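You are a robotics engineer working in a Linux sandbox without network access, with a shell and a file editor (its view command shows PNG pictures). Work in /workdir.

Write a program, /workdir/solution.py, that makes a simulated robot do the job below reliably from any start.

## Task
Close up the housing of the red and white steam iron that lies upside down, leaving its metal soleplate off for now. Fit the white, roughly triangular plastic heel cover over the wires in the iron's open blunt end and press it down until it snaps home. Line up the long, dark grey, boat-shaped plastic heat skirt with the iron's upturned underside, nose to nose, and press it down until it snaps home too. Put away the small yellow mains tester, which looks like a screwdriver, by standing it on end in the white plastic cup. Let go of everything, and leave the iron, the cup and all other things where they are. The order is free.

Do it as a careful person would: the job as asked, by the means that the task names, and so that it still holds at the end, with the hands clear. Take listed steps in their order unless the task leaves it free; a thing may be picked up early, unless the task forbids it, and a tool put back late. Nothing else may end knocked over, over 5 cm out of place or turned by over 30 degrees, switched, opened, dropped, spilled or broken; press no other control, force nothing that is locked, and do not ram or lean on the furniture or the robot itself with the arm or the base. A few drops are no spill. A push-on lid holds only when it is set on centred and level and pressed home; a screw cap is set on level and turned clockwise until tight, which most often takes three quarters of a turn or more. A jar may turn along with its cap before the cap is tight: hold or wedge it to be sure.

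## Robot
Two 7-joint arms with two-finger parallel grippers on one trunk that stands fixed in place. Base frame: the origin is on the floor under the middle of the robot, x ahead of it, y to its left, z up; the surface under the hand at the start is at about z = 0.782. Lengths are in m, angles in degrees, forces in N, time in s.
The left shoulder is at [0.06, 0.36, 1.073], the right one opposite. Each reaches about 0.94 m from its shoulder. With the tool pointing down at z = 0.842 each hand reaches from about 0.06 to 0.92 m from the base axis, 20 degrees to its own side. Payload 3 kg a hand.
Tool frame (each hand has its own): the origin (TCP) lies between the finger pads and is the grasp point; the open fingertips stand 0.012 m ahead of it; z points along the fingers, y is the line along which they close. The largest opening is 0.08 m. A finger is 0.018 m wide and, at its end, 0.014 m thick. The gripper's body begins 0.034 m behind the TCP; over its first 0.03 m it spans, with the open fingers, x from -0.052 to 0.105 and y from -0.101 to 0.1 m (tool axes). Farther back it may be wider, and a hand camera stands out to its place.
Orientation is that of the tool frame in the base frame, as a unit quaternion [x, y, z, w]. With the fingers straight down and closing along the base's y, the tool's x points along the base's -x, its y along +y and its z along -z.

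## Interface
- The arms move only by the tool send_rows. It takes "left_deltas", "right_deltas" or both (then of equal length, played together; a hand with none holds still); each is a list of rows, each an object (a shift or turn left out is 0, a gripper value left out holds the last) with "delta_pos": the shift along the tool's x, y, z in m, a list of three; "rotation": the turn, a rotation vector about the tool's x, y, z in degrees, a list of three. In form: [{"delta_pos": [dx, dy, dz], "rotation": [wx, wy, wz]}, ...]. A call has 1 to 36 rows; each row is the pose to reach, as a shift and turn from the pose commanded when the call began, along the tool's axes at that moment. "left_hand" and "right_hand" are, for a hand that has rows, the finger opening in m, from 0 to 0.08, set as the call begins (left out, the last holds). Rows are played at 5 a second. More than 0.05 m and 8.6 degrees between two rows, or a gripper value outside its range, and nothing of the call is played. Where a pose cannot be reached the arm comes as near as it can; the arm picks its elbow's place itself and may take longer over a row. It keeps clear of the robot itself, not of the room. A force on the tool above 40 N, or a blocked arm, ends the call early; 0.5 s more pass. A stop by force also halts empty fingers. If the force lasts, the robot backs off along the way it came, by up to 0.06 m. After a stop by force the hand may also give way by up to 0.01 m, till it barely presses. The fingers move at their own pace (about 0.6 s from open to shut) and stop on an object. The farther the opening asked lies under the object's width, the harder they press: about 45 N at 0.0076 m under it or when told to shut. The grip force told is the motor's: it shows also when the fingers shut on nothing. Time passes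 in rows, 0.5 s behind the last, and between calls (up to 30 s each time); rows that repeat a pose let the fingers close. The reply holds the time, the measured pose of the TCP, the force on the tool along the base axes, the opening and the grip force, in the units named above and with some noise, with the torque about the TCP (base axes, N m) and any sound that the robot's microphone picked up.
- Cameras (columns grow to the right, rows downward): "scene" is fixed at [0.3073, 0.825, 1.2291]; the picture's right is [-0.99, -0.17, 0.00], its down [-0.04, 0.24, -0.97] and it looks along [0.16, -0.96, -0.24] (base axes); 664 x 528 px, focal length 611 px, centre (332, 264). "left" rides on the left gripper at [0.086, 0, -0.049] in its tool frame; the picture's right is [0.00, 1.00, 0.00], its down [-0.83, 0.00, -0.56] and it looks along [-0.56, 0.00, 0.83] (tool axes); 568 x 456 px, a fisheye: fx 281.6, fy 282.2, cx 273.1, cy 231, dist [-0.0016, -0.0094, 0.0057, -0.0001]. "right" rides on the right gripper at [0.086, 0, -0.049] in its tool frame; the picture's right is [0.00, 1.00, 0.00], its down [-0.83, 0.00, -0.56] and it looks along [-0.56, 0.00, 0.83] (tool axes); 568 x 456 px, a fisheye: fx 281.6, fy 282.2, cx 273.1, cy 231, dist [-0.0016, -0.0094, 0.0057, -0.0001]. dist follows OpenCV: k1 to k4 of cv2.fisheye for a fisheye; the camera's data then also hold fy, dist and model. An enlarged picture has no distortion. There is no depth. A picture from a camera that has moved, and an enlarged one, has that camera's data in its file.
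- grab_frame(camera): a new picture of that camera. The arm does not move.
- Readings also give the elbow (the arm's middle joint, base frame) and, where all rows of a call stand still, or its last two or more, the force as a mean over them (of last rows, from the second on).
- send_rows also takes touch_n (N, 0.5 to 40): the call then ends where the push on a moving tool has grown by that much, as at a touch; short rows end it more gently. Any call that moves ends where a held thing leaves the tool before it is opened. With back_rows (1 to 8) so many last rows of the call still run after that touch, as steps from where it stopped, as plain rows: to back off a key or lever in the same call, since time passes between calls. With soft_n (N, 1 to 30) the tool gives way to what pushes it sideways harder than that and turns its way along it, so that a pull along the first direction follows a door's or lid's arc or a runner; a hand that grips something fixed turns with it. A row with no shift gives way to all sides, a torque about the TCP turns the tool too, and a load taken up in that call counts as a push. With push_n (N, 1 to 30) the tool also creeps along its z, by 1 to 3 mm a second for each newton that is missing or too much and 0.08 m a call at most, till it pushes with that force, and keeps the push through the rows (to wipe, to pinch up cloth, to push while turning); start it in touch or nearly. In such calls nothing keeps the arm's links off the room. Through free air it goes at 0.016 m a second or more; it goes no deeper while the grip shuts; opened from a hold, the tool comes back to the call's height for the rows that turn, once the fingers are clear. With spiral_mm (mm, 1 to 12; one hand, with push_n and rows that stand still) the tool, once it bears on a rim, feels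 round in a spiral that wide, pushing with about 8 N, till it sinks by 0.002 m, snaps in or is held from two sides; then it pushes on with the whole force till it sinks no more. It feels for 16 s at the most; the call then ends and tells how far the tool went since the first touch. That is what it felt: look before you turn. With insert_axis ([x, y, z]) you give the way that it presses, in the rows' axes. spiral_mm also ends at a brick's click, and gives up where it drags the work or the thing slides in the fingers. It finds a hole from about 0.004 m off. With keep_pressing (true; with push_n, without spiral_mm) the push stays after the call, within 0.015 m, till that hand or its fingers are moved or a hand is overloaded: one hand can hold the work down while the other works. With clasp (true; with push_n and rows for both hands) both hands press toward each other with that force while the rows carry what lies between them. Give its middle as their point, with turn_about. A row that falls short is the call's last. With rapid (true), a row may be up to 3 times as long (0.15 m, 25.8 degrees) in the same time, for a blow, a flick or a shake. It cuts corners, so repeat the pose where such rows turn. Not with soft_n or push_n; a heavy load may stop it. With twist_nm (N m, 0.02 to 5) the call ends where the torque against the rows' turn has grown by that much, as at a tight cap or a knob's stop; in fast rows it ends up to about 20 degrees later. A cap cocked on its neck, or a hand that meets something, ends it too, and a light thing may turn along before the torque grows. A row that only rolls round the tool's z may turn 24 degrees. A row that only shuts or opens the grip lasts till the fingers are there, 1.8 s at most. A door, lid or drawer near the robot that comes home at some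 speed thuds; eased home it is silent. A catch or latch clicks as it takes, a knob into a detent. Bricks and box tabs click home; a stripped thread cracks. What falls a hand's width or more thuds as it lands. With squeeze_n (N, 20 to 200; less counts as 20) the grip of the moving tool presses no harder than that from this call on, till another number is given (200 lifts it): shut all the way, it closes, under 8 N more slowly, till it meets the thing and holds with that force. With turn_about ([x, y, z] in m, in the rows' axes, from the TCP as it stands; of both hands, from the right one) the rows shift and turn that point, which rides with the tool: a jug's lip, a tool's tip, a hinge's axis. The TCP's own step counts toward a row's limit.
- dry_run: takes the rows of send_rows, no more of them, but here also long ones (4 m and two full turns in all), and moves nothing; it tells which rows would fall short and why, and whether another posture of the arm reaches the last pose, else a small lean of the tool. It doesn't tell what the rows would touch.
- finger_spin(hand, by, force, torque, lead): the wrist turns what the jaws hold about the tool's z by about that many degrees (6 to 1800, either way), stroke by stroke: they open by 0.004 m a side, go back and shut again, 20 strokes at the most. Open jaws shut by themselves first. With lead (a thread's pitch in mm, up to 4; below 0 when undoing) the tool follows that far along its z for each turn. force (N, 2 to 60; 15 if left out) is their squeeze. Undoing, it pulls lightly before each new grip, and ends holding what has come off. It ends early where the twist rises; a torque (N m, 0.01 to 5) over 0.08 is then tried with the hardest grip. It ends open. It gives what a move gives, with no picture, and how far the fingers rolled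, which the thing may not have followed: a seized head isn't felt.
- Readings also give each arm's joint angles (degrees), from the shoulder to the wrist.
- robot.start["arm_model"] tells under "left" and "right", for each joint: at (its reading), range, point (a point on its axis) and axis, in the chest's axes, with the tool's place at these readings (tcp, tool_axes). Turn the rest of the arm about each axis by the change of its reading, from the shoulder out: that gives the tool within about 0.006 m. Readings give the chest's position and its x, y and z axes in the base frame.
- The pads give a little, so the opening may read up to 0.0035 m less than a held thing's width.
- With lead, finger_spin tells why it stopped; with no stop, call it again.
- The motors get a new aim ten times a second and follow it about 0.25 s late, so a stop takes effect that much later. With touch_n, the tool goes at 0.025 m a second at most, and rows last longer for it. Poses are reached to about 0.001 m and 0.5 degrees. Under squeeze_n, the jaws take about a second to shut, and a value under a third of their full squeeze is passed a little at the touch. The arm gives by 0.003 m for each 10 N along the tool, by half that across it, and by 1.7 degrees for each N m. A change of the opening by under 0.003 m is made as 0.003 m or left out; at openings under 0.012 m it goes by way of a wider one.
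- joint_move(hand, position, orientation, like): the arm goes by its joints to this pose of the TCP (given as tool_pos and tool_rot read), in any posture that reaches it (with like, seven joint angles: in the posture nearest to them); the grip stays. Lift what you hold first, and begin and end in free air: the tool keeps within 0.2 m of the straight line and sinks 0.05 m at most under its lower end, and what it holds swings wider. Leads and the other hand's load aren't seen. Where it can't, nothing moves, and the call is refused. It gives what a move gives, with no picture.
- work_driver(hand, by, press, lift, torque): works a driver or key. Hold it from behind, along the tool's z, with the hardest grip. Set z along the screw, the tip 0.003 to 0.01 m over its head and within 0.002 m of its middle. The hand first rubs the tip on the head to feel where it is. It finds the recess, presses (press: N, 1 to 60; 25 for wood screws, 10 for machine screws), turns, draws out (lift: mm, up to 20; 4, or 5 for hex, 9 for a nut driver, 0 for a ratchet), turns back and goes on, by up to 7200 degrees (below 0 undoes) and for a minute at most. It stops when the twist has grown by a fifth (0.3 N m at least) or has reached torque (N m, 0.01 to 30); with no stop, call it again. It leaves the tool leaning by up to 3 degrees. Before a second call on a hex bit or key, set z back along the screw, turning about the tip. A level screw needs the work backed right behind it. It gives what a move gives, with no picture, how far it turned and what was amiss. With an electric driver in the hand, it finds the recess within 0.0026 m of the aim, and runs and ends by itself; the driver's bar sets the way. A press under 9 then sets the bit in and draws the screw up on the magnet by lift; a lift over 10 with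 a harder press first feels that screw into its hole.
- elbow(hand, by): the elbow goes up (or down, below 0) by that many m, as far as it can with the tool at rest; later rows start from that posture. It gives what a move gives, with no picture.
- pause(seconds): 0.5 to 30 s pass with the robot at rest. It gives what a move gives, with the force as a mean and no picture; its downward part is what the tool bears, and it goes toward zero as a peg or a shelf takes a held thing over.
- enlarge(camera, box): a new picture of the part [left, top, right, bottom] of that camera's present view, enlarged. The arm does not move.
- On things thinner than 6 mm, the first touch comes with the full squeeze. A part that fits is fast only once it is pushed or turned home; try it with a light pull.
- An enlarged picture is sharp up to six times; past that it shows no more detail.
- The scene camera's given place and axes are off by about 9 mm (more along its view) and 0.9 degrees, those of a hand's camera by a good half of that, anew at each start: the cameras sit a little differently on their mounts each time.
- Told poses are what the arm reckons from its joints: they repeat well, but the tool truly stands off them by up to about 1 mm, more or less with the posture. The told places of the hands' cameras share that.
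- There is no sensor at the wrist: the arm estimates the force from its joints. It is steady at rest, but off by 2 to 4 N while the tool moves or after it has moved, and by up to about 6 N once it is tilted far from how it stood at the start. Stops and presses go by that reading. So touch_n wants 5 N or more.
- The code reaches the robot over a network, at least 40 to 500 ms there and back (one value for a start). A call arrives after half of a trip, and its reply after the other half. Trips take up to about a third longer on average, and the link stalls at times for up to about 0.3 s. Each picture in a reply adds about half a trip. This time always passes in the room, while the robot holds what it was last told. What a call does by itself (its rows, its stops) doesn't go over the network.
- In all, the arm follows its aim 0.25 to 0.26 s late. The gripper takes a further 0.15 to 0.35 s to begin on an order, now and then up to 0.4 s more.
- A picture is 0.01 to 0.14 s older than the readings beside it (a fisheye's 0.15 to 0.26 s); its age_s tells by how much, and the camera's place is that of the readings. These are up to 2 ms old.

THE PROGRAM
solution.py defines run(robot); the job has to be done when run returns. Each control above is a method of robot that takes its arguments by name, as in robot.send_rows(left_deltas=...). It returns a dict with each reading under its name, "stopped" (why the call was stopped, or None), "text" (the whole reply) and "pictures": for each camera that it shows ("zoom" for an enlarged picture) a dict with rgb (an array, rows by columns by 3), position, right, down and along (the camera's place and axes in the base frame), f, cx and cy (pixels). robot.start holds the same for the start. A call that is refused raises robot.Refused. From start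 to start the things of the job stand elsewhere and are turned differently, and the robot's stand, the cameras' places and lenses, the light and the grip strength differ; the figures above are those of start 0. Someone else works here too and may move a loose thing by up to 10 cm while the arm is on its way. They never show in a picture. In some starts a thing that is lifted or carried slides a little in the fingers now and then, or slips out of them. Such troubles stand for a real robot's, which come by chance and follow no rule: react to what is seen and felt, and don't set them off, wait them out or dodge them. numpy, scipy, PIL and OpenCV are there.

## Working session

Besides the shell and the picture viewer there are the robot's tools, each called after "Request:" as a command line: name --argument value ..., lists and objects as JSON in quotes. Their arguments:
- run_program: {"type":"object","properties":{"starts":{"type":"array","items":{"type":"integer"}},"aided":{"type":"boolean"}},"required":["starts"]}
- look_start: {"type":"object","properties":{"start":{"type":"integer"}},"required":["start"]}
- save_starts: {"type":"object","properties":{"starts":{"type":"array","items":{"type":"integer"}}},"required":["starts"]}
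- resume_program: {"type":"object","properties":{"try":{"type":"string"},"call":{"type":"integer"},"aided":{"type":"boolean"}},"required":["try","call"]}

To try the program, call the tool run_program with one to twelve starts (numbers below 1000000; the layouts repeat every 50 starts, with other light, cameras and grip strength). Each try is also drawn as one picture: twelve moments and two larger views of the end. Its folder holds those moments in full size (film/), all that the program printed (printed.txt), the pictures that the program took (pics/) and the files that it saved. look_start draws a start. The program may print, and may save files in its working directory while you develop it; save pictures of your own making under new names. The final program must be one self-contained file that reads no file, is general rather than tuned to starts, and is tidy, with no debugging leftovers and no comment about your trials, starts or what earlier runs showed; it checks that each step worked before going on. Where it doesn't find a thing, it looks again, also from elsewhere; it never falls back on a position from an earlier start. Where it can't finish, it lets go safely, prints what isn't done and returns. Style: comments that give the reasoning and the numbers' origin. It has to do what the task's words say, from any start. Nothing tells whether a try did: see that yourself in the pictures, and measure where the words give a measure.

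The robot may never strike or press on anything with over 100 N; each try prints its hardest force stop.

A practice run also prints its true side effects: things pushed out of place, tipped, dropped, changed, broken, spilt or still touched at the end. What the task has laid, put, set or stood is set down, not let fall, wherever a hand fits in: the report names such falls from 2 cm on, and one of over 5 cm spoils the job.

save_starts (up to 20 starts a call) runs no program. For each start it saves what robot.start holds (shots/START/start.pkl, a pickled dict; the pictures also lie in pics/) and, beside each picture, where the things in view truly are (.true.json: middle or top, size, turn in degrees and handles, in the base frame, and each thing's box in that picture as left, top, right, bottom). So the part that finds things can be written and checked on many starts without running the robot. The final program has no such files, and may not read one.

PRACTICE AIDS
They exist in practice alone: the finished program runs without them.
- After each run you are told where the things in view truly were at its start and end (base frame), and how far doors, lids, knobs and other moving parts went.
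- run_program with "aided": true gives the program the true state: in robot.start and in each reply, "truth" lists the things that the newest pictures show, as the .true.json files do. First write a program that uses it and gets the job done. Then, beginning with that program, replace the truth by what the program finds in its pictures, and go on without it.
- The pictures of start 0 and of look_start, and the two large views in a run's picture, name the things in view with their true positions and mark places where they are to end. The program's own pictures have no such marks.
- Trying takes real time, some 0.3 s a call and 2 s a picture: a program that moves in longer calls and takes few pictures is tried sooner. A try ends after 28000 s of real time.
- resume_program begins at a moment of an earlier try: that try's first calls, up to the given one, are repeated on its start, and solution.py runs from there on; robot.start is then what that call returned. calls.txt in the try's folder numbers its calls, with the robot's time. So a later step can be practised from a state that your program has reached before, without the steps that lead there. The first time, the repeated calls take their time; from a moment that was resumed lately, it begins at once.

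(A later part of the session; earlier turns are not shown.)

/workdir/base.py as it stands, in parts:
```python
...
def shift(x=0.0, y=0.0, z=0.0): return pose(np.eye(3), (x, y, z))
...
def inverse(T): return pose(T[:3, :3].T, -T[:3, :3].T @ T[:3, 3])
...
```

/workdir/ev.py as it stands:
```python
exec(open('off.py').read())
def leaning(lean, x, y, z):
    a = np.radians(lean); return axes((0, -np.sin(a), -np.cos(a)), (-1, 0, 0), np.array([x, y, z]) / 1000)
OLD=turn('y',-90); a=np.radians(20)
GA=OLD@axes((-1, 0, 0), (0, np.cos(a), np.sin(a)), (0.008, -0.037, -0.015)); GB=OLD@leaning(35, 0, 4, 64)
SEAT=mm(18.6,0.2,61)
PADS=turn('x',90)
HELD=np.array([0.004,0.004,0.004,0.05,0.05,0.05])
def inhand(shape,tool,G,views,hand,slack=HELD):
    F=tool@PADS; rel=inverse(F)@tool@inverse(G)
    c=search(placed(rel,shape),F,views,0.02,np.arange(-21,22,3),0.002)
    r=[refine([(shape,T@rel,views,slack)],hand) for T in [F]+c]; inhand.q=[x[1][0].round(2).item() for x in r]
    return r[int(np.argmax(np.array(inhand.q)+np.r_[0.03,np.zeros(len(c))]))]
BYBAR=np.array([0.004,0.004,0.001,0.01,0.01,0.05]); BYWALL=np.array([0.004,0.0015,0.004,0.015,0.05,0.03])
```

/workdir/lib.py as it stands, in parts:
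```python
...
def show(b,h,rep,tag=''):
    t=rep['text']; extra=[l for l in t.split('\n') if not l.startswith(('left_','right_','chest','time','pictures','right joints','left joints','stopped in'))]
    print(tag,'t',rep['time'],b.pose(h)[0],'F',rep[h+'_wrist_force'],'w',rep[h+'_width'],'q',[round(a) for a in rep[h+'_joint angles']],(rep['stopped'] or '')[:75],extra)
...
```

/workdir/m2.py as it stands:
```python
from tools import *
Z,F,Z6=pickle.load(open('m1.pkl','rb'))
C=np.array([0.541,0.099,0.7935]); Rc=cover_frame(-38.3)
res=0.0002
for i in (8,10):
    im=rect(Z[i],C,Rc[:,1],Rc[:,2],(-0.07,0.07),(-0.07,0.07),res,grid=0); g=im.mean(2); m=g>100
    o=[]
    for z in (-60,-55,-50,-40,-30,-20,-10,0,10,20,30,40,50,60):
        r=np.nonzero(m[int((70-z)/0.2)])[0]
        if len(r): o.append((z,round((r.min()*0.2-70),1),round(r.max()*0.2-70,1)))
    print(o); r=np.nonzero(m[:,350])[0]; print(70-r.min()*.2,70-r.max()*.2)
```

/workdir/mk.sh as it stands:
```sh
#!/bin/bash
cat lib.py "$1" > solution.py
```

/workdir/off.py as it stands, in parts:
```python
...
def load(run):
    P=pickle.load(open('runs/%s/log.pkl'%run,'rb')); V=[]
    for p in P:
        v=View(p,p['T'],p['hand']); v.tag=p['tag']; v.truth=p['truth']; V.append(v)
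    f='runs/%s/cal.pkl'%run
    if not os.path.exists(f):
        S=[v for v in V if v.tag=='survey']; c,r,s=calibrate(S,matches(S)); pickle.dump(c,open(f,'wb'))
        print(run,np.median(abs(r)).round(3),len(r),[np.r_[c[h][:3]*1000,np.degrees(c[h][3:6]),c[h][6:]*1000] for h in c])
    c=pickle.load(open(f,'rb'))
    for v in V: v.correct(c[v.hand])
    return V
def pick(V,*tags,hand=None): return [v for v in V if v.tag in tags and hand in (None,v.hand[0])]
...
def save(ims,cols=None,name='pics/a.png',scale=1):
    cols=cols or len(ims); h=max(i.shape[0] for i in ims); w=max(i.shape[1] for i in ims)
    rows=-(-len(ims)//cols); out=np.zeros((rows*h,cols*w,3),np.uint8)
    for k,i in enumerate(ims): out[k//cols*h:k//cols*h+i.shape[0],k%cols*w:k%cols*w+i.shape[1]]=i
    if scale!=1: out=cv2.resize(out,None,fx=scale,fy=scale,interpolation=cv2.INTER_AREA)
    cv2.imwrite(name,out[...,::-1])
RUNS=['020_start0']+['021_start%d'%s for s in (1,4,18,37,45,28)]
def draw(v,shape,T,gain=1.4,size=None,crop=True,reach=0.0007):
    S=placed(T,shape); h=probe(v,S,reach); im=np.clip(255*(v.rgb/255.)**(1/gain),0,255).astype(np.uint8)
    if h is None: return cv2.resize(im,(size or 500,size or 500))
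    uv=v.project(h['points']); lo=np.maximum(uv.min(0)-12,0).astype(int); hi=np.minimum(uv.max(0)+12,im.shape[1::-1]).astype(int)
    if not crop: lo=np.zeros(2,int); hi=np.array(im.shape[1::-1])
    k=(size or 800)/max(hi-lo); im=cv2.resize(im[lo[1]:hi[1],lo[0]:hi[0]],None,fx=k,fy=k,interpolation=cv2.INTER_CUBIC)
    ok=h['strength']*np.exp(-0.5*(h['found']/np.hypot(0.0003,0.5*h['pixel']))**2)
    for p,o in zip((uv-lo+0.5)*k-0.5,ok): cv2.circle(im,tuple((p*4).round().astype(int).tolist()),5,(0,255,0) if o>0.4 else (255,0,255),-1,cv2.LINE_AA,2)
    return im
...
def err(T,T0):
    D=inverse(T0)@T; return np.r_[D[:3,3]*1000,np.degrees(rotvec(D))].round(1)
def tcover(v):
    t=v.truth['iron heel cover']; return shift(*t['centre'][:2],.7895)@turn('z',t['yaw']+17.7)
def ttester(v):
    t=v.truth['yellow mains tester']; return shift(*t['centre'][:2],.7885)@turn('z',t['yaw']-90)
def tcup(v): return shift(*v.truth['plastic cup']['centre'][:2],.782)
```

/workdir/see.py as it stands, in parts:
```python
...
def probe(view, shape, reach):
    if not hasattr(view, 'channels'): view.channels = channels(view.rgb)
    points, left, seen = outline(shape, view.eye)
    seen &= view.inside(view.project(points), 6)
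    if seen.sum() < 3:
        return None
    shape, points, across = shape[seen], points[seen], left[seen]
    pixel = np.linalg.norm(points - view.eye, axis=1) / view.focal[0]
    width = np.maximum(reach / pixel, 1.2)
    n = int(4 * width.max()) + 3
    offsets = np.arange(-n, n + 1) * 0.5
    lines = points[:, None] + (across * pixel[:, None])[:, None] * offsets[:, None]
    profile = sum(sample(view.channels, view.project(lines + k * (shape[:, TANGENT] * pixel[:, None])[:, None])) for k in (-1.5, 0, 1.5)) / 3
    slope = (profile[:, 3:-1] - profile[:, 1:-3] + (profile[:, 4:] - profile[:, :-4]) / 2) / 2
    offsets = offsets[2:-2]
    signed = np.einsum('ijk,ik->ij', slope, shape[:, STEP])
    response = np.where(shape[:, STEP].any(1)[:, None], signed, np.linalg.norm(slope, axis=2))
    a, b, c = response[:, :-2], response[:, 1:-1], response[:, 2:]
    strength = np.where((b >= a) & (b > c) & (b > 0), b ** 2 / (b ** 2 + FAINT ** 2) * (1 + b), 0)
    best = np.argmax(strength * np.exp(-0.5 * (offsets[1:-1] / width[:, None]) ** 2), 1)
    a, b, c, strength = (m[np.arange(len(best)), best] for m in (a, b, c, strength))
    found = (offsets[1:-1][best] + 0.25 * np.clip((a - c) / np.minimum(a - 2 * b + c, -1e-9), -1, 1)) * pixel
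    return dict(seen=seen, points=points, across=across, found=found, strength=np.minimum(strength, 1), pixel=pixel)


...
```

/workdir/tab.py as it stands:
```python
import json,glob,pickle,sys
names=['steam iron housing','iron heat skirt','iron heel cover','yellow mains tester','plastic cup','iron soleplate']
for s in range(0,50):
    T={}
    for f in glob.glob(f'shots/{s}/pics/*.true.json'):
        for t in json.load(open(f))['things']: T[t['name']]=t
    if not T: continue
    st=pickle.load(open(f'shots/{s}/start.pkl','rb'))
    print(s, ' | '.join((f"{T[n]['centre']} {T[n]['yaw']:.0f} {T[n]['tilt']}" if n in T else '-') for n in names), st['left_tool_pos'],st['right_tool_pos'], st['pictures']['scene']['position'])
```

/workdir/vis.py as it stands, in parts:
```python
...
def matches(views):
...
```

View /workdir/pics/a.png

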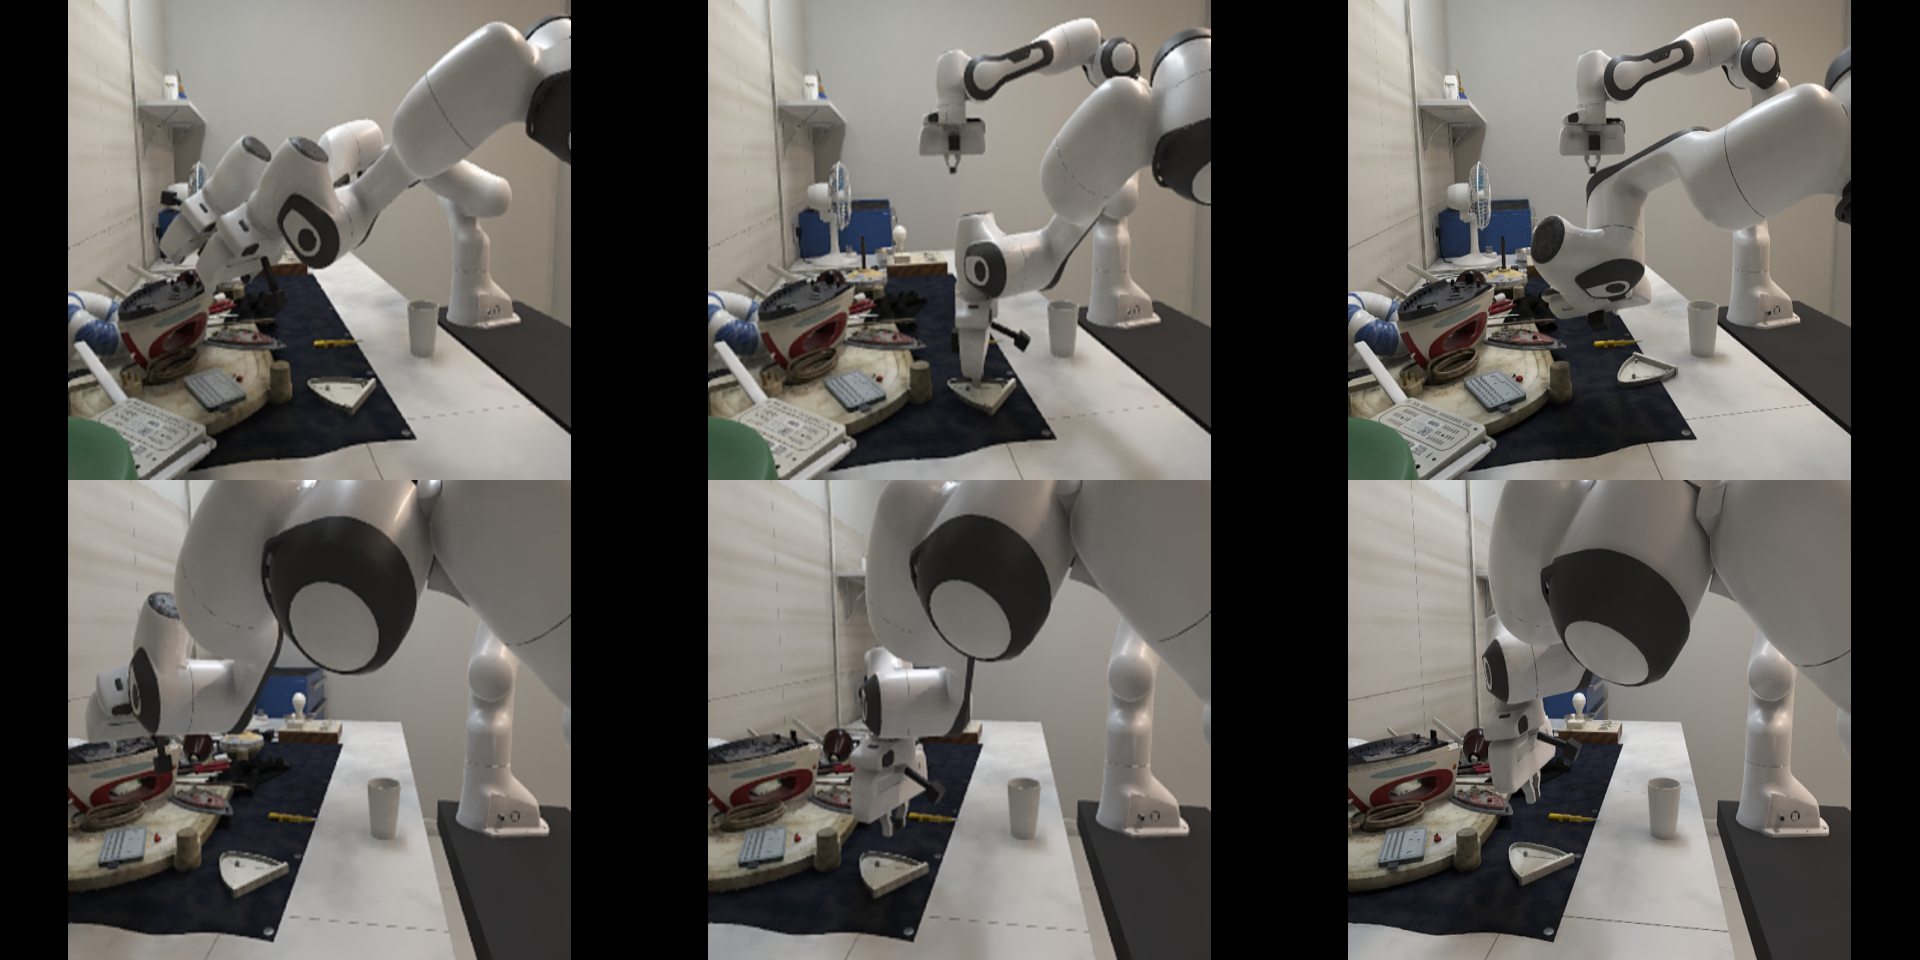

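```bash
cd /workdir && cat > t.py <<'E'
exec(open('ev.py').read())
ims=[]
for run in RUNS+['022_start25']:
    V=load(run)
    if not pick(V,'near'): continue
    print(run)
    for tag in ('handed','behind','near'):
        K=pick(V,tag); tool=pick(V,tag,hand='r')[0].tool
        (C,),q=inhand(COVER,tool,GB if tag=='handed' else G,K,'right',BYBAR)
        if tag=='handed': G=inverse(C)@tool
        print('  %-8s'%tag,err(C,tool@inverse(GB)),inhand.q)
    v=pick(V,'near',hand='l')[0]; ims.append(draw(v,COVER,shift(z=-0.0018)@tool@inverse(G),size=500))
save(ims,6)
E
python t.py; python - <<'E'
import json,glob,numpy as np
D=[]
for k in range(50):
    t={x['name']:x for x in json.load(open('/workdir/shots/%d/pics/000_scene.true.json'%k))['things']}
    c=np.array(t['plastic cup']['centre'][:2]); D.append(np.r_[c-t['iron heel cover']['centre'][:2],c-t['yellow mains tester']['centre'][:2]])
D=np.array(D); print(D.min(0),D.max(0),np.sort(np.hypot(D[:,0],D[:,1]))[:5],np.sort(np.hypot(D[:,2],D[:,3]))[:5])
E
```

```text
020_start0
  handed   [ 1.8  1.3  0.1 -0.1 -0.1 -0.3] [0.74, 0.74]
  behind   [ 2.1  1.5 -0.2 -0.   0.1  0.1] [0.48, 0.48, 0.32, 0.22]
  near     [ 2.8  1.2 -0.2  0.  -0.1 -0. ] [0.68, 0.67, 0.51, 0.37]
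021_start1
  handed   [ 1.1 -1.  -0.2  0.4 -0.1 -1.6] [0.72, 0.71]
  behind   [ 1.  -1.  -0.3  0.6 -0.2 -1.6] [0.57, 0.55, 0.47, 0.25]
  near     [ 0.3 -1.6 -0.2  0.5 -0.2 -2.5] [0.47, 0.48, 0.32, 0.26]
021_start18
  handed   [ 2.   2.  -0.1 -0.3 -0.5 -1.4] [0.6, 0.77, 0.25]
  behind   [ 2.   2.3 -0.1  0.1 -0.3 -1.3] [0.59, 0.55, 0.39]
  near     [ 5.   2.4 -0.1 -0.  -0.6 -1.1] [0.48, 0.45, 0.33, 0.35]
021_start37
  handed   [ 1.4  1.8 -0.1 -0.   0.1 -0.8] [0.59, 0.69]
  behind   [ 2.1  1.5 -0.3  0.2  0.  -1. ] [0.52, 0.51, 0.31, 0.28]
  near     [ 3.9 -9.8 -0.6 -0.2 -0.1 -1.1] [0.45, 0.51, 0.31, 0.27]
021_start28
  handed   [ 0.4 -0.6 -1.1  0.7  0.3 -1.3] [0.72, 0.72, 0.27]
  behind   [ 1.1 -0.9 -1.3  0.3  0.2 -1.4] [0.58, 0.58]
  near     [ 1.5 -1.7 -1.4  0.6  0.4 -2.2] [0.49, 0.51, 0.33, 0.3]
022_start25
  handed   [ 1.2  0.9 -0.4  0.1  0.  -0.8] [0.72, 0.71]
  behind   [ 0.5  2.  -0.2  0.1 -0.3  0.4] [0.48, 0.5, 0.26, 0.33]
  near     [-0.6  0.2 -0.5  0.4 -0.  -1.9] [0.46, 0.42, 0.32, 0.29]
[-0.272 -0.212 -0.217  0.017] [-0.148 -0.07  -0.093  0.159] [0.17504571 0.17765416 0.17933488 0.18668155 0.18885974] [0.1293561  0.1329436  0.13330416 0.13682105 0.13764447]
```

View /workdir/pics/a.png

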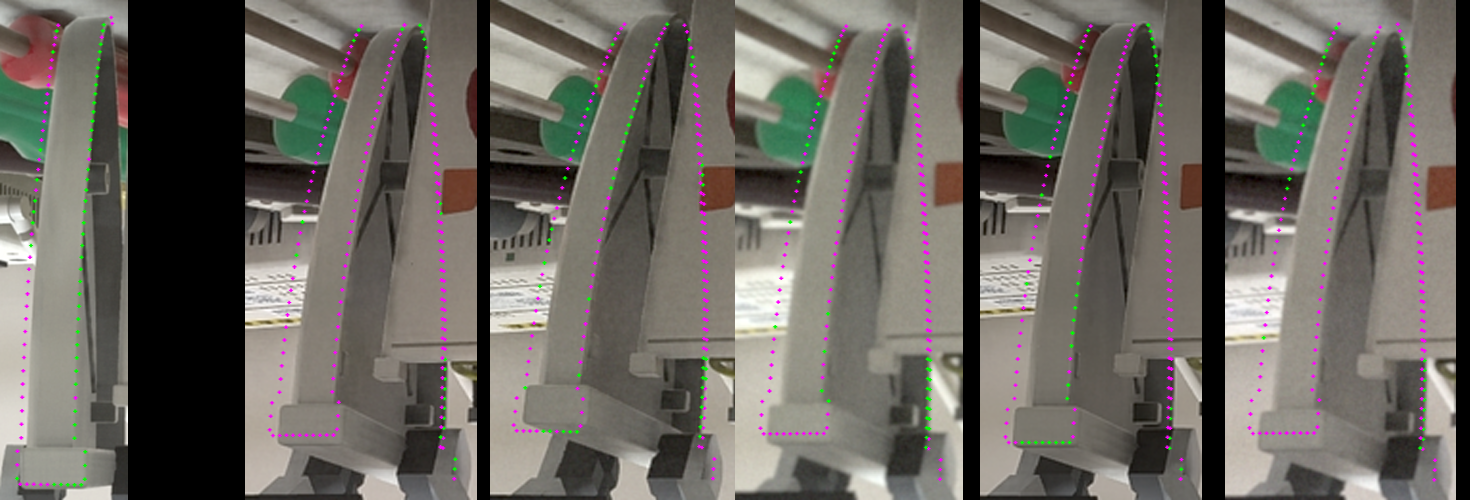

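```bash
cd /workdir && mkdir -p old src && mv e?.py m1.py m2.py s?.py tab.py tools.py mk.sh old/ 2>/dev/null; cat > src/p1.py <<'E'
"""Snap the heat skirt and the heel cover onto the iron, and stand the mains tester in the cup.

Both hand cameras first look the bench over from many sides. Those pictures calibrate the cameras' mounts and show
where the things are: each is known by a wire model of its edges, which is searched for and then fitted to the
pictures. Every grip and every placing is preceded by a new look, and a step that goes wrong is begun again from
what the cameras then show.

Poses are 4 x 4 matrices in metres. The parts' own dimensions are written in millimetres.
"""
import functools

import cv2
import numpy as np
from scipy.interpolate import make_interp_spline
from scipy.ndimage import maximum_filter
from scipy.optimize import least_squares
from scipy.spatial.transform import Rotation

# ---------------------------------------------------------------------------------------------------------- poses

UP = np.array([0.0, 0.0, 1.0])


def unit(v):
    v = np.asarray(v, float)
    return v / np.linalg.norm(v, axis=-1, keepdims=True)


def pose(rotation, position):
    T = np.eye(4)
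    T[:3, :3], T[:3, 3] = rotation, position
    return T


def shift(x=0.0, y=0.0, z=0.0):
    return pose(np.eye(3), (x, y, z))


def mm(x=0.0, y=0.0, z=0.0):
    return shift(x / 1000, y / 1000, z / 1000)


def turn(axis, degrees):
    return pose(Rotation.from_euler(axis, degrees, degrees=True).as_matrix(), (0, 0, 0))


def spin(vector):
    return pose(Rotation.from_rotvec(vector).as_matrix(), (0, 0, 0))


def inverse(T):
    return pose(T[:3, :3].T, -T[:3, :3].T @ T[:3, 3])


def apply(T, points):
    return np.asarray(points, float) @ T[:3, :3].T + T[:3, 3]


def place(T):
    return T[:3, 3]


def rotvec(T):
    return Rotation.from_matrix(T[:3, :3]).as_rotvec()


def axes(z, y, position=(0, 0, 0)):
    """The pose with this z axis whose y axis lies nearest to the given one."""
    z = unit(z)
    y = unit(np.asarray(y) - z * np.dot(y, z))
    return pose(np.column_stack([np.cross(y, z), y, z]), position)


def near(a, b, distance, degrees=180):
    between = inverse(a) @ b
    return np.linalg.norm(place(between)) <= distance and np.degrees(np.linalg.norm(rotvec(between))) <= degrees


E
cat > src/p2.py <<'E'
# --------------------------------------------------------------------------------------------------- wire models

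# A model is an array with one row for each short piece of edge:
#   POINT, TANGENT  where the piece is and which way it runs
#   FACING, CONE    it shows from within the cone (a cosine) round that direction
#   STEP            how the colour on its left differs from that on its right, or ANY where the background decides
#   RADIUS          for the outline of a round body: how far left of the POINT, which is on the axis, the edge shows
POINT, TANGENT, FACING, STEP, CONE, RADIUS = slice(0, 3), slice(3, 6), slice(6, 9), slice(9, 12), 12, 13
BRIGHTER, REDDER, YELLOWER = np.eye(3)
ANY = np.zeros(3)
# A square edge shows as long as one of its two faces does: 135 degrees, less 10 for grazing views.
SQUARE = 125


def edge(corners, step=ANY, facing=UP, flare=0, cone=70, smooth=False, spacing=3.0, radius=0.0):
    """An edge through corners given in mm. Flare tips its facing to the right by so many degrees."""
    corners = np.array(corners, float)
    along = np.r_[0, np.cumsum(np.linalg.norm(np.diff(corners, axis=0), axis=1))]
    line = make_interp_spline(along, corners / 1000, k=3 if smooth else 1)
    count = max(2, round(along[-1] / spacing))
    at = (np.arange(count) + 0.5) * along[-1] / count
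    tangent = unit(line(at, 1))
    facing = Rotation.from_rotvec(tangent * flare, degrees=True).apply(unit(facing))
    looks = np.tile(np.r_[step, np.cos(np.radians(cone))], (count, 1))
    radius = np.interp(at, along, np.broadcast_to(radius, along.shape)) / 1000
    return np.column_stack([line(at), tangent, facing, looks, radius])


def level(corners, z):
    return [(x, y, z) for x, y in corners]


def circle(x, y, z, radius, spacing=2.0, **options):
    """A level circle, run anticlockwise so that its inside is on the left."""
    angles = np.linspace(0, 2 * np.pi, 13)
    corners = level(zip(x + radius * np.cos(angles), y + radius * np.sin(angles)), z)
    return edge(corners, smooth=True, spacing=spacing, **options)


def placed(T, model):
    model = model.copy()
    model[:, POINT] = apply(T, model[:, POINT])
    for part in (TANGENT, FACING):
        model[:, part] = model[:, part] @ T[:3, :3].T
    return model


def both_sides(*edges):
    """The edges and their mirror images in y. Those run backwards, so that their left stays the same side."""
    model = np.vstack(edges)
    return np.vstack([model, model * np.r_[1, -1, 1, -1, 1, -1, 1, -1, 1, 1, 1, 1, 1, 1]])


# All dimensions below were triangulated from close pictures of the parts, to about half a millimetre.

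# Housing, as it lies: origin at half height on its centre plane, x toward the nose, z up.
FLANK = dict(facing=(0, 1, -0.6), cone=65, smooth=True)
TANK_WINDOW = (-0.7, -0.2, -0.7)
HOUSING = both_sides(
    # the red oval round the handle, the blue-grey tank window, the red stripe up the nose
    edge([(-34.8, 26.4, -46.5), (-72.6, 26.7, -45.4), (-104.3, 26.6, -40), (-120.1, 27.3, -32.9), (-127.1, 29.4, -23.8),
          (-126.6, 32.8, -11.7), (-115.2, 39.7, 2.5), (-87.2, 45.4, 13.6), (-29.1, 49.9, 19.8), (28.8, 41.7, 18.1),
          (58.4, 30.9, 12.1), (74.3, 21.3, 2.4), (77.8, 13.1, -11.9), (69.8, 11.9, -25.6)], REDDER, **FLANK),
    edge([(78.1, 29.8, 31.9), (61.8, 35, 28.7), (25.1, 44.7, 25.3), (-19.7, 50.8, 25), (-51.6, 52.8, 27.8),
          (-67.6, 53, 31.7)], TANK_WINDOW, **FLANK),
    edge([(-68.1, 53.1, 33.8), (-52.3, 55.6, 39.3), (-15.5, 56.8, 44), (32, 50, 44.7), (63.7, 40.4, 42.4),
          (79.8, 32.4, 39.1)], TANK_WINDOW, **FLANK),
    edge([(85.1, 7.3, -20.7), (108.6, 7.8, 7.4), (128.3, 7.7, 36.2)], REDDER, (0.4, 1, -0.6), cone=65),
    # what still shows from above with the skirt on: the side wall's top at the heel, and the lug for the cover
    edge([(-103, -52.8, 52), (-124, -50.7, 52)], BRIGHTER, (0, 0.2, 1), cone=45, spacing=1.5),
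    edge(level([(-143, -53.4), (-137, -53.4), (-137, -46.2), (-143, -46.2), (-143, -53.4)], 55.6), BRIGHTER,
         cone=45, spacing=1.5))

# Heat skirt: origin under its middle, x toward the nose.
SKIRT = np.vstack([
    # the rim's top, which is cut down along the middle of the left side
    edge([(-102.7, -59.4, 14), (-69.1, -62.5, 15.2), (-35.2, -62.8, 15.1), (-1.4, -59.8, 15.2), (37.3, -51.3, 15.1),
          (75.9, -38, 12.6), (100.2, -25.9, 11.6), (120.2, -12.9, 12.7)], cone=65, smooth=True),
    edge([(120.2, 15.1, 11), (102.3, 25.4, 13.7), (84.9, 35.3, 12.4)], cone=65),
    edge([(67.8, 42.2, 3.2), (39.8, 52.3, 3.4), (9.9, 59.6, 3.6), (-20.2, 63.4, 3.6)], cone=65, smooth=True),
    edge([(-32.3, 63.5, 11.4), (-54.5, 63.7, 11.9), (-78.5, 62.9, 10.6), (-102.7, 60.5, 10.5)], cone=65, smooth=True),
    # where the floor meets the rim, and the rear edge
    edge([(-103.6, -53.7, 4.2), (-70.3, -56.3, 4.7), (-34.9, -56.5, 4.5), (0.5, -53, 4.7), (40.6, -44.2, 2.7),
          (80, -26.9, 5.4), (100.3, -17.5, 2.7), (117.6, -7.7, 1.1)], BRIGHTER, (0, 0.4, 1), cone=60, smooth=True),
    edge([(117, 7.3, 3.1), (97.7, 18.7, 4.1), (79.1, 29, 2.6)], BRIGHTER, (0, -0.6, 1), cone=55),
    edge([(-40, 60.4, 3.4), (-70.2, 59.8, 3), (-103.4, 56.9, 2.5)], BRIGHTER, (0, -0.6, 1), cone=55),
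    edge([(-123.2, -32.9, 2.8), (-123.2, -47.9, 2.9)], cone=60),
    edge([(-122.9, 47.9, 3.1), (-124.7, 26, 3.2)], cone=60),
    # the lower edge, for views from the side
    edge([(-115.2, 56.6, 1.9), (-70.2, 62.7, 1.8), (-19.8, 63, 1.9), (30.7, 54.7, 1.9), (81, 36.1, 2),
          (116.8, 15, 1.7)], BRIGHTER, (0, 1, -0.6), cone=60, smooth=True),
    # brass contacts, screw posts, holes
    both_sides(circle(-90.2, 20, 6.9, 4, spacing=1.5, step=YELLOWER),
               circle(-102.1, 34, 15.7, 1.1, spacing=1.2, step=-BRIGHTER, cone=45)),
    circle(-113.1, -38.9, 3, 5, cone=45), circle(-54.1, 4.6, 2.7, 8.8, cone=50), circle(33.1, 2, 2.3, 10.3, cone=60),
    circle(-71.6, -5.6, 3.4, 8.2, step=-BRIGHTER, cone=40),
    edge(level([(-38.9, 19.5), (-28.8, 6.3), (-17, 12), (-27.2, 27.9), (-38.9, 19.5)], 3), cone=55)])

# Heel cover: origin in its middle, x toward the tip, z out of its hollow side. A wall 12 mm high runs round it,
# and a bar of 9 x 15 x 120 mm closes its wide end.
WALL = [(63, 0), (60.8, 7.6), (51, 18.6), (31, 30.9), (1, 45.4), (-29, 53.7), (-54, 55.8)]
BAR = [(-54, 60), (-62.7, 60), (-62.7, 0)]
HOLLOW = np.vstack([
    both_sides(edge(level([(60.6, 0), (58.9, 6.6), (49.6, 16.9), (29.9, 28.7), (0, 42.9), (-29.4, 50.8), (-54, 52.9)],
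                          4.4), -BRIGHTER, flare=-35, cone=45, smooth=True),
               edge([(-54, 0, 7.5), (-54, 60, 7.5)], flare=45)),
    circle(18.7, 0, 4.3, 4, step=BRIGHTER, cone=60),
    circle(18.7, 0, 4.3, 1.4, spacing=1.0, step=-BRIGHTER, cone=60)])
COVER = np.vstack([HOLLOW, both_sides(
    edge(level(WALL, 4.5), flare=45, cone=SQUARE, smooth=True),
    edge(level(WALL, -7.5), flare=135, cone=SQUARE, smooth=True),
    edge(level(BAR, 7.5), flare=45, cone=SQUARE),
    edge(level(BAR, -7.5), flare=135, cone=SQUARE),
    edge([(-62.7, 59.8, 7.5), (-62.7, 59.8, -7.5)], facing=(-1, 1, 0), cone=SQUARE, spacing=1.5))])

# Mains tester: origin in its middle, x toward the blade. Only its yellow part is modelled: the outline and both ends.
TESTER = np.vstack([
    both_sides(edge([(x, 0, 0) for x in (-64, -14, -2, 8, 14, 16.5, 42)], YELLOWER, cone=180,
                    radius=(-7.2, -7, -5.2, -6.3, -6.3, -3.6, -3.6))),
    placed(mm(-64.5) @ turn('y', -90), circle(0, 0, 0, 6.8, spacing=1.5, step=-YELLOWER, flare=90, cone=60)),
    placed(mm(42) @ turn('y', 90), circle(0, 0, 0, 3.6, spacing=1.5, step=-YELLOWER, flare=90, cone=60))])

# Cup: origin under its middle. The rim's outer and inner edge, and the foot.
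CUP = np.vstack([circle(0, 0, 98, 36.8, spacing=4), circle(0, 0, 98, 35, spacing=4, step=-BRIGHTER),
                 circle(0, 0, 0, 27.5, spacing=4, flare=90, cone=75)])

E
cat > src/p3.py <<'E'
# -------------------------------------------------------------------------------------------------------- cameras

# The hand camera in the tool frame (z along its view, y down its picture), from the robot's description.
MOUNT = axes((-0.5621, 0, 0.8271), (-0.8271, 0, -0.5621), (0.086, 0, -0.049))
# Heights of the table and of the board on which the iron lies.
TABLE, BOARD = 0.782, 0.806
# An edge counts half where the logarithm of the colour changes by this much a pixel, a few times the grain.
FAINT = 0.03


class View:
    """One picture of a hand camera, with the pose and the lens of that camera."""

    def __init__(self, picture, tool, hand):
        self.rgb, self.tool, self.hand = picture['rgb'], tool, hand
        self.T = self.told = axes(picture['along'], picture['down'], place(tool @ MOUNT))
        self.focal = np.array([picture['f'], picture.get('fy', picture['f'])])
        self.centre = np.array([picture['cx'], picture['cy']])
        self.dist = picture['dist'] if picture.get('model') == 'fisheye' else None

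    def correct(self, error):
        """Allow for the mount's shift and turn (tool axes) and for the offset of the whole arm (base axes)."""
        turned = self.tool @ spin(error[3:6]) @ inverse(self.tool) @ self.told
        self.T = pose(turned[:3, :3], place(self.told) + self.tool[:3, :3] @ error[:3] + error[6:])
        return self

    @property
    def eye(self):
        return place(self.T)

    @functools.cached_property
    def colours(self):
        """Brightness, redness and yellowness as logarithms, whose steps do not depend on light or colour cast."""
        r, g, b = np.log(cv2.GaussianBlur(self.rgb.astype(np.float32), (0, 0), 0.7) + 12).transpose(2, 0, 1)
        return np.dstack([(r + g + b) / 3, r - g, (r + g) / 2 - b])

    def bend(self, angle):
        return np.polyval(np.r_[self.dist[::-1], 1.0], angle * angle)

    def project(self, points):
        p = (points - self.eye) @ self.T[:3, :3]
        if self.dist is None:
            scale = 1 / np.maximum(p[..., 2], 1e-4)
        else:
            off_axis = np.hypot(p[..., 0], p[..., 1]) + 1e-12
            angle = np.arctan2(off_axis, p[..., 2])
            scale = angle * self.bend(angle) / off_axis
        return self.centre + self.focal * p[..., :2] * scale[..., None]

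    def rays(self, pixels):
        """Directions, in the base frame, of pixels of a whole (fisheye) picture."""
        flat = (pixels - self.centre) / self.focal
        bent = angle = np.linalg.norm(flat, axis=-1, keepdims=True) + 1e-12
        for _ in range(4):
            angle = bent / self.bend(angle)
        return np.concatenate([flat / bent * np.sin(angle), np.cos(angle)], -1) @ self.T[:3, :3].T

    def inside(self, pixels, margin=6):
        return ((pixels > margin) & (pixels < np.array(self.rgb.shape[1::-1]) - 1 - margin)).all(-1)


def viewpoint(eye, target, right):
    """The tool pose that puts the camera at eye, looking at target, with about this direction as its right."""
    along = unit(np.subtract(target, eye))
    return axes(along, np.cross(along, right), eye) @ inverse(MOUNT)


def grid(xs, ys, z):
    x, y = np.meshgrid(xs, ys)
    return np.stack([x, y, np.full_like(x, z)], -1)


def sample(image, pixels, interpolation=cv2.INTER_LINEAR):
    return cv2.remap(image, pixels.astype(np.float32), None, interpolation, borderMode=cv2.BORDER_REPLICATE)


def keypoints(view, cell=0.0008):
    """SIFT points, taken in a plan view of the bench so that they look alike from all sides."""
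    plane = grid(np.arange(0.35, 1.0, cell), np.arange(-0.35, 0.3, cell), BOARD)
    pixels = view.project(plane)
    plan = sample(cv2.cvtColor(view.rgb, cv2.COLOR_RGB2GRAY), pixels, cv2.INTER_CUBIC)
    mask = cv2.erode(view.inside(pixels).astype(np.uint8), np.ones((15, 15)))
    found, codes = cv2.SIFT_create(2500, contrastThreshold=0.02).detectAndCompute(cv2.createCLAHE(2.0).apply(plan), mask)
    offsets = np.array([(*k.pt, 0) for k in found]).reshape(-1, 3) * cell
    return view.project(plane[0, 0] + offsets), codes


def ray_gaps(a, b, pixels_a, pixels_b):
    """By how much the rays of matched pixels miss each other, and at what height they pass."""
    ray_a, ray_b = a.rays(pixels_a), b.rays(pixels_b)
    normal, base = np.cross(ray_a, ray_b), b.eye - a.eye
    sine = np.linalg.norm(normal, axis=1) + 1e-9
    reach = np.sum(np.cross(base, ray_b) * normal, 1) / sine ** 2
    return normal @ base / sine, a.eye[2] + reach * ray_a[:, 2]


def calibrate(views):
    """Find both mounts' errors, and the left arm's offset from the right, that make the views' rays meet.

    The mounts are told only to about 5 mm and half a degree, while the parts must be set to within 2 mm.
    Returns the errors by hand, as View.correct takes them, and the median gap that is left between rays.
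    """
    keys = [(view, *keypoints(view)) for view in views]
    keys = [key for key in keys if len(key[1]) > 20]
    pairs = []
    for i, (a, points_a, codes_a) in enumerate(keys):
        for b, points_b, codes_b in keys[:i]:
            clear = [m for m, second in cv2.BFMatcher().knnMatch(codes_a, codes_b, k=2)
                     if m.distance < 0.75 * second.distance]
            in_a, in_b = points_a[[m.queryIdx for m in clear]], points_b[[m.trainIdx for m in clear]]
            gap, height = ray_gaps(a, b, in_a, in_b)
            plausible = (np.abs(gap) < 0.03) & (np.abs(height - BOARD) < 0.11)
            if plausible.sum() > 5:
                pairs.append((a, b, in_a[plausible], in_b[plausible]))

    def by_hand(x):
        return {'left': x[:9], 'right': np.r_[x[9:], 0, 0, 0]}

    def misfit(x):
        for view in views:
            view.correct(by_hand(x)[view.hand])
        return np.concatenate([ray_gaps(*pair)[0] * 1000 for pair in pairs] + [x / 0.02])

    x = np.zeros(15)
    for tolerance in (3, 1, 0.4):  # mm: false matches lose their weight step by step
        x = least_squares(misfit, x, loss='cauchy', f_scale=tolerance, x_scale=0.01).x
    return by_hand(x), np.median(np.abs(misfit(x))) / 1000 if pairs else np.inf


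# ------------------------------------------------------------------------------------- finding models in pictures

def outline(model, eye):
    """For each piece of a placed model: where it shows from this eye, which way is left of it, and if it shows."""
    sight = unit(model[:, POINT] - eye)
    left = np.cross(model[:, TANGENT], sight)
    sine = np.linalg.norm(left, axis=1) + 1e-9
    left /= sine[:, None]
    # Cones wider than a half space belong to outlines, and are measured square to the edge.
    limit = model[:, CONE] * np.where(model[:, CONE] < 0, sine, 1)
    shows = (-np.sum(model[:, FACING] * sight, 1) >= limit) & (sine > 0.4)
    return model[:, POINT] + left * model[:, RADIUS, None], left, shows


def edge_field(view, step, blur):
    """The picture's edges as complex numbers of size 0 to 1 that point uphill (for ANY: at twice the angle)."""
    image = (view.colours @ np.float32(step))[..., None] if any(step) else view.colours
    down, right = np.gradient(image, axis=(0, 1))
    slope, power = right + 1j * down, np.sum(right ** 2 + down ** 2, 2) + FAINT ** 2
    field = slope[..., 0] / np.sqrt(power) if any(step) else np.sum(slope ** 2, 2) / power
    return cv2.GaussianBlur(np.dstack([field.real, field.imag]), (0, 0), blur)


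def search(model, start, plane, views, span, turns, cell):
    """Slide the model from start by up to span in plane's x and y, at all these turns about plane's z.

    Returns the three poses at which the most edges of the pictures run along the model's.
    """
    model = placed(inverse(plane) @ start, model)
    steps, border = int(span / cell), int(np.linalg.norm(model[:, :2], axis=1).max() / cell) + 6
    ticks, size = cell * np.arange(-steps - border, steps + border + 1), 2 * steps + 1

    @functools.cache
    def fields(step):
        return [edge_field(v, step, 0.6 * cell * v.focal[0] / np.linalg.norm(v.eye - place(start))) for v in views]

    @functools.cache
    def layer(height):
        """For each view: the pixels of one layer of cells, and how they move along the plane's three axes."""
        points, seen = apply(plane, grid(ticks, ticks, height * cell)), []
        for view in views:
            pixels = view.project(points)
            moves = [(view.project(points + 1e-4 * axis) - pixels) @ (1, 1j) for axis in plane[:3, :3].T]
            seen.append((pixels, np.complex64(moves)))
        return seen

    @functools.cache
    def edges(height, step):
        return [sample(field, pixels).view(np.complex64)[..., 0] * view.inside(pixels)
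                for view, field, (pixels, _) in zip(views, fields(step), layer(height))]

    @functools.cache
    def support(height, step, tangent, shown):
        """How well the views in which it shows bear out such a piece of edge, for each cell of its layer."""
        total = 0
        for found, (_, moves), shows in zip(edges(height, step), layer(height), shown):
            if shows:
                undo = 1j * np.tensordot(np.float32(tangent), moves, 1).conj()  # turns the piece's left to angle 0
                total = total + (found * (undo / (np.abs(undo) + 1e-9)) ** (1 if any(step) else 2)).real
        return total

    eyes = apply(inverse(plane), [view.eye for view in views])
    score = np.zeros((len(turns), size, size), np.float32)
    for total, degrees in zip(score, turns):
        turned = placed(turn('z', degrees), model)
        shown = np.transpose([outline(turned, eye)[2] for eye in eyes])
        cells = np.round(outline(turned, eyes.mean(0))[0] / cell).astype(int) + (border, border, 0)
        for piece, (i, j, height), shows in zip(turned, cells, shown):
            if shows.any():
                tangent = tuple(np.round(piece[TANGENT] * 4))  # rounded, so that pieces share their maps
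                total += support(height, tuple(piece[STEP]), tangent, tuple(shows))[j:j + size, i:i + size]
    peaks = np.argwhere(score == maximum_filter(score, 7))
    peaks = peaks[np.argsort(-score[tuple(peaks.T)])[:3]]
    return [plane @ shift((i - steps) * cell, (j - steps) * cell) @ turn('z', turns[t]) @ inverse(plane) @ start
            for t, j, i in peaks]


def probe(view, model, reach):
    """Look for the picture's edge within about reach to the left and right of each piece of a placed model.

    Returns, for the pieces that show: their points, their left, the edge's offset, its strength (0 to 1), and the
    offset's uncertainty (0.3 mm for the model and half a pixel for the picture).
    """
    points, left, shows = outline(model, view.eye)
    shows &= view.inside(view.project(points))
    if not shows.any():
        return None
    model, points, left = model[shows], points[shows], left[shows]
    pixel = np.linalg.norm(points - view.eye, axis=1, keepdims=True) / view.focal[0]
    width = np.maximum(reach / pixel, 1.2)
    count = int(4 * width.max()) + 3
    offsets = np.arange(-count, count + 1) / 2
    lines = points[:, None] + (left * pixel)[:, None] * offsets[:, None]
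    along = (model[:, TANGENT] * pixel)[:, None]
    profile = np.mean([sample(view.colours, view.project(lines + k * along)) for k in (-1.5, 0, 1.5)], 0)
    slope = (profile[:, 3:-1] - profile[:, 1:-3]) / 2 + (profile[:, 4:] - profile[:, :-4]) / 4
    slope = np.where(model[:, STEP].any(1)[:, None], np.einsum('ijk,ik->ij', slope, model[:, STEP]),
                     np.linalg.norm(slope, axis=2))
    before, peak, after, offsets = slope[:, :-2], slope[:, 1:-1], slope[:, 2:], offsets[3:-3]
    is_edge = (peak >= before) & (peak > after) & (peak > 0)
    strength = np.where(is_edge, (1 + peak) * peak ** 2 / (peak ** 2 + FAINT ** 2), 0)
    best = np.argmax(strength * np.exp(-0.5 * (offsets / width) ** 2), 1)
    before, peak, after, strength = (a[np.arange(len(best)), best] for a in (before, peak, after, strength))
    vertex = np.clip((before - after) / np.minimum(before - 2 * peak + after, -1e-9), -1, 1) / 4
    pixel = pixel[:, 0]
    return points, left, (offsets[best] + vertex) * pixel, np.minimum(strength, 1), np.hypot(0.0003, pixel / 2)


def refine(bodies, views, hand=None):
    """Fit bodies, each a model, a rough pose and its slack, to the same views.

    The slack says how far the pose may be off: three shifts and three turns (radians) in the body's own axes.
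    Arms stand off their readings by about a millimetre, so each view may shift as a whole, except those of the hand
    that is going to act. Returns the poses and, for each, the share of its edges that the pictures bear out.
    """
    poses, first = [body[1] for body in bodies], 6 * len(bodies)
    slack = np.concatenate([body[2] for body in bodies] + [[0.0002 if v.hand == hand else 0.0015] * 3 for v in views])
    total = np.zeros(len(slack))
    for reach in (0.003, 0.002, 0.0012, 0.0007, 0.0005):
        hits = []
        for k, (model, _, _) in enumerate(bodies):
            for i, view in enumerate(views):
                own = slice(first + 3 * i, first + 3 * i + 3)
                T = shift(*total[own]) @ poses[k]
                if hit := probe(view, placed(T, model), reach):
                    points, left, *measured = hit
                    local = left @ T[:3, :3]
                    effect = np.zeros((len(points), len(slack)))
                    effect[:, 6 * k:6 * k + 6] = np.c_[local, np.cross(apply(inverse(T), points), local)]
                    effect[:, own] = left
                    hits.append((np.full(len(points), k), effect, *measured))
        if not hits:
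            return poses, np.zeros(len(bodies))
        owner, effect, offset, strength, noise = map(np.concatenate, zip(*hits))
        change = np.zeros(len(slack))
        for _ in range(5):
            # Pieces that disagree with the rest lose their weight. Neighbours err alike, so four count as one.
            outlying = 1 + ((offset - effect @ change) / np.maximum(noise, reach / 2)) ** 2
            weighted = effect.T * strength / (2 * noise * outlying) ** 2
            change = np.linalg.solve(weighted @ effect + np.diag(slack ** -2), weighted @ offset - total / slack ** 2)
        total += change
        poses = [T @ shift(*step[:3]) @ spin(step[3:]) for T, step in zip(poses, change[:first].reshape(-1, 6))]
    borne_out = strength * np.exp(-0.5 * ((offset - effect @ change) / noise) ** 2)
    return poses, np.array([borne_out[owner == k].sum() / max(20, np.sum(owner == k)) for k in range(len(bodies))])


def best_fit(model, guesses, slack, views, hand=None):
    """Refine each guess; return the best pose and its share of edges borne out."""
    fits = [refine([(model, guess, slack)], views, hand) for guess in guesses]
    poses, shares = max(fits, key=lambda fit: fit[1][0])
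    return poses[0], shares[0]


E
cat > of2.py <<'E'
for _f in ('p1','p2','p3'): exec(open('src/%s.py'%_f).read())
import os,glob,time,pickle
_s=open('off.py').read().split('\n',2)[2]
_s=_s.replace("c,r,s=calibrate(S,matches(S))","c,r=calibrate(S)").replace("np.median(abs(r)).round(3),len(r)","r")
exec(_s[:_s.index('def draw')]); exec(_s[_s.index('def err'):])
def draw(v,model,T,gain=1.3,size=500,crop=True):
    h=probe(v,placed(T,model),0.0007); im=np.clip(255*(v.rgb/255.)**(1/gain),0,255).astype(np.uint8)
    if h is None: return cv2.resize(im,(size,size))
    uv=v.project(h[0]); lo=np.maximum(uv.min(0)-25,0).astype(int); hi=np.minimum(uv.max(0)+25,im.shape[1::-1]).astype(int)
    if not crop: lo=np.zeros(2,int); hi=np.array(im.shape[1::-1])
    k=size/max(hi-lo); im=cv2.resize(im[lo[1]:hi[1],lo[0]:hi[0]],None,fx=k,fy=k,interpolation=cv2.INTER_CUBIC)
    ok=h[3]*np.exp(-0.5*(h[2]/h[4])**2)
    for p,o in zip((uv-lo+0.5)*k-0.5,ok): cv2.circle(im,tuple((p*4).round().astype(int).tolist()),5,(0,255,0) if o>0.4 else (255,0,255),-1,cv2.LINE_AA,2)
    return im
RESTING = np.array([0.02, 0.02, 0.001, 0.002, 0.002, 0.2])
E
cat > t.py <<'E'
exec(open('of2.py').read())
def go(model,rest,c,K,turns,hand,T0=None):
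    st=shift(*c[:2])@rest; G=search(model,st,shift(*place(st)),K,0.12,turns,0.003); r=[refine([(model,g,RESTING)],K,hand) for g in G]
    return [x[1][0].round(2).item() for x in r], (err(r[0][0][0],T0) if T0 is not None else '')
A=np.arange(0,360,4)
for run in RUNS+['022_start25']:
    V=load(run); print(run); t=time.time()
    K=pick(V,'cover')[:1]; T0=tcover(K[0])
    print('  cover',*go(COVER,shift(z=.7895),place(T0),K,A,'left',T0),'down',go(COVER,shift(z=.789)@turn('x',180),place(T0),K,A,'left')[0],'board',go(COVER,shift(z=.8135),place(T0),K,A,'left')[0],'false tester',go(TESTER,shift(z=.7885),place(T0),K,A,'left')[0])
    K=pick(V,'tester')[:1]
    if K:
        T0=ttester(K[0]); print('  tester',*go(TESTER,shift(z=.7885),place(T0),K,A,'right',T0),'false cover',go(COVER,shift(z=.7895),place(T0),K,A,'right')[0])
        K=pick(V,'cup'); T0=tcup(K[0]); print('  cup',*go(CUP,shift(z=.782),place(T0),K,[0],'left',T0),time.time()-t)
E
python t.py
```

```text
020_start0
  cover [0.87, 0.2, 0.27] [-1.   0.2 -0.1 -0.   0.   0.4] down [0.96, 0.33, 0.27] board [0.41, 0.4, 0.17] false tester [0.33, 0.33, 0.47]
  tester [0.74, 0.37, 0.37] [-0.5 -0.6 -0.1 -0.  -0.  -0. ] false cover [0.22, 0.2, 0.18]
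  cup [0.52, 0.29, 0.28] [ 0.4 -0.1  0.1  0.   0.   0.1] 2.448228597640991
021_start1
  cover [0.85, 0.3, 0.24] [-0.7  0.9  0.9  0.  -0.   0.3] down [0.96, 0.31, 0.31] board [0.42, 0.41, 0.31] false tester [0.41, 0.4, 0.27]
  tester [0.69, 0.37, 0.37] [-0.2 -0.5 -0.1 -0.  -0.   0.6] false cover [0.19, 0.18, 0.18]
  cup [0.66, 0.23, 0.13] [ 1.7  0.   0.4 -0.  -0.   0.1] 2.3625481128692627
021_start4
  cover [0.88, 0.28, 0.19] [-1.  -0.2 -0.2 -0.   0.   0.5] down [0.96, 0.33, 0.27] board [0.4, 0.28, 0.16] false tester [0.42, 0.37, 0.49]
021_start18
  cover [0.88, 0.31, 0.25] [-1.7  1.1  0.6 -0.  -0.   0.4] down [0.96, 0.39, 0.31] board [0.43, 0.25, 0.35] false tester [0.35, 0.43, 0.24]
  tester [0.6, 0.37, 0.32] [-0.2 -1.1 -0.1 -0.  -0.   0.1] false cover [0.19, 0.2, 0.21]
  cup [0.69, 0.24, 0.18] [-0.2  1.  -0.1 -0.   0.   0. ] 2.401355743408203
021_start37
  cover [0.67, 0.28, 0.21] [-1.3  1.   0.9  0.   0.   0.3] down [0.96, 0.38, 0.33] board [0.43, 0.42, 0.21] false tester [0.34, 0.37, 0.42]
  tester [0.65, 0.33, 0.28] [-1.  -0.8 -0.1 -0.  -0.   0.8] false cover [0.23, 0.22, 0.18]
  cup [0.54, 0.23, 0.15] [ 1.  -1.3  0.2  0.   0.  -0.1] 2.3908493518829346
021_start45
  cover [0.77, 0.27, 0.19] [ 0.2  1.8  1.4  0.  -0.   0.4] down [0.97, 0.34, 0.32] board [0.42, 0.4, 0.27] false tester [0.4, 0.23, 0.24]
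021_start28
  cover [0.85, 0.29, 0.22] [-0.4 -0.5  0.2 -0.  -0.   0.4] down [0.95, 0.33, 0.35] board [0.41, 0.29, 0.21] false tester [0.27, 0.43, 0.29]
  tester [0.78, 0.38, 0.38] [ 0.6 -0.4 -0.1 -0.  -0.  -0.1] false cover [0.19, 0.2, 0.13]
  cup [0.69, 0.19, 0.13] [ 0.2 -1.2  0.2 -0.   0.   0.4] 2.4568724632263184
022_start25
  cover [0.8, 0.25, 0.3] [ 0.2  1.4  1.4  0.  -0.   0.4] down [0.97, 0.37, 0.36] board [0.44, 0.42, 0.23] false tester [0.34, 0.25, 0.19]
```

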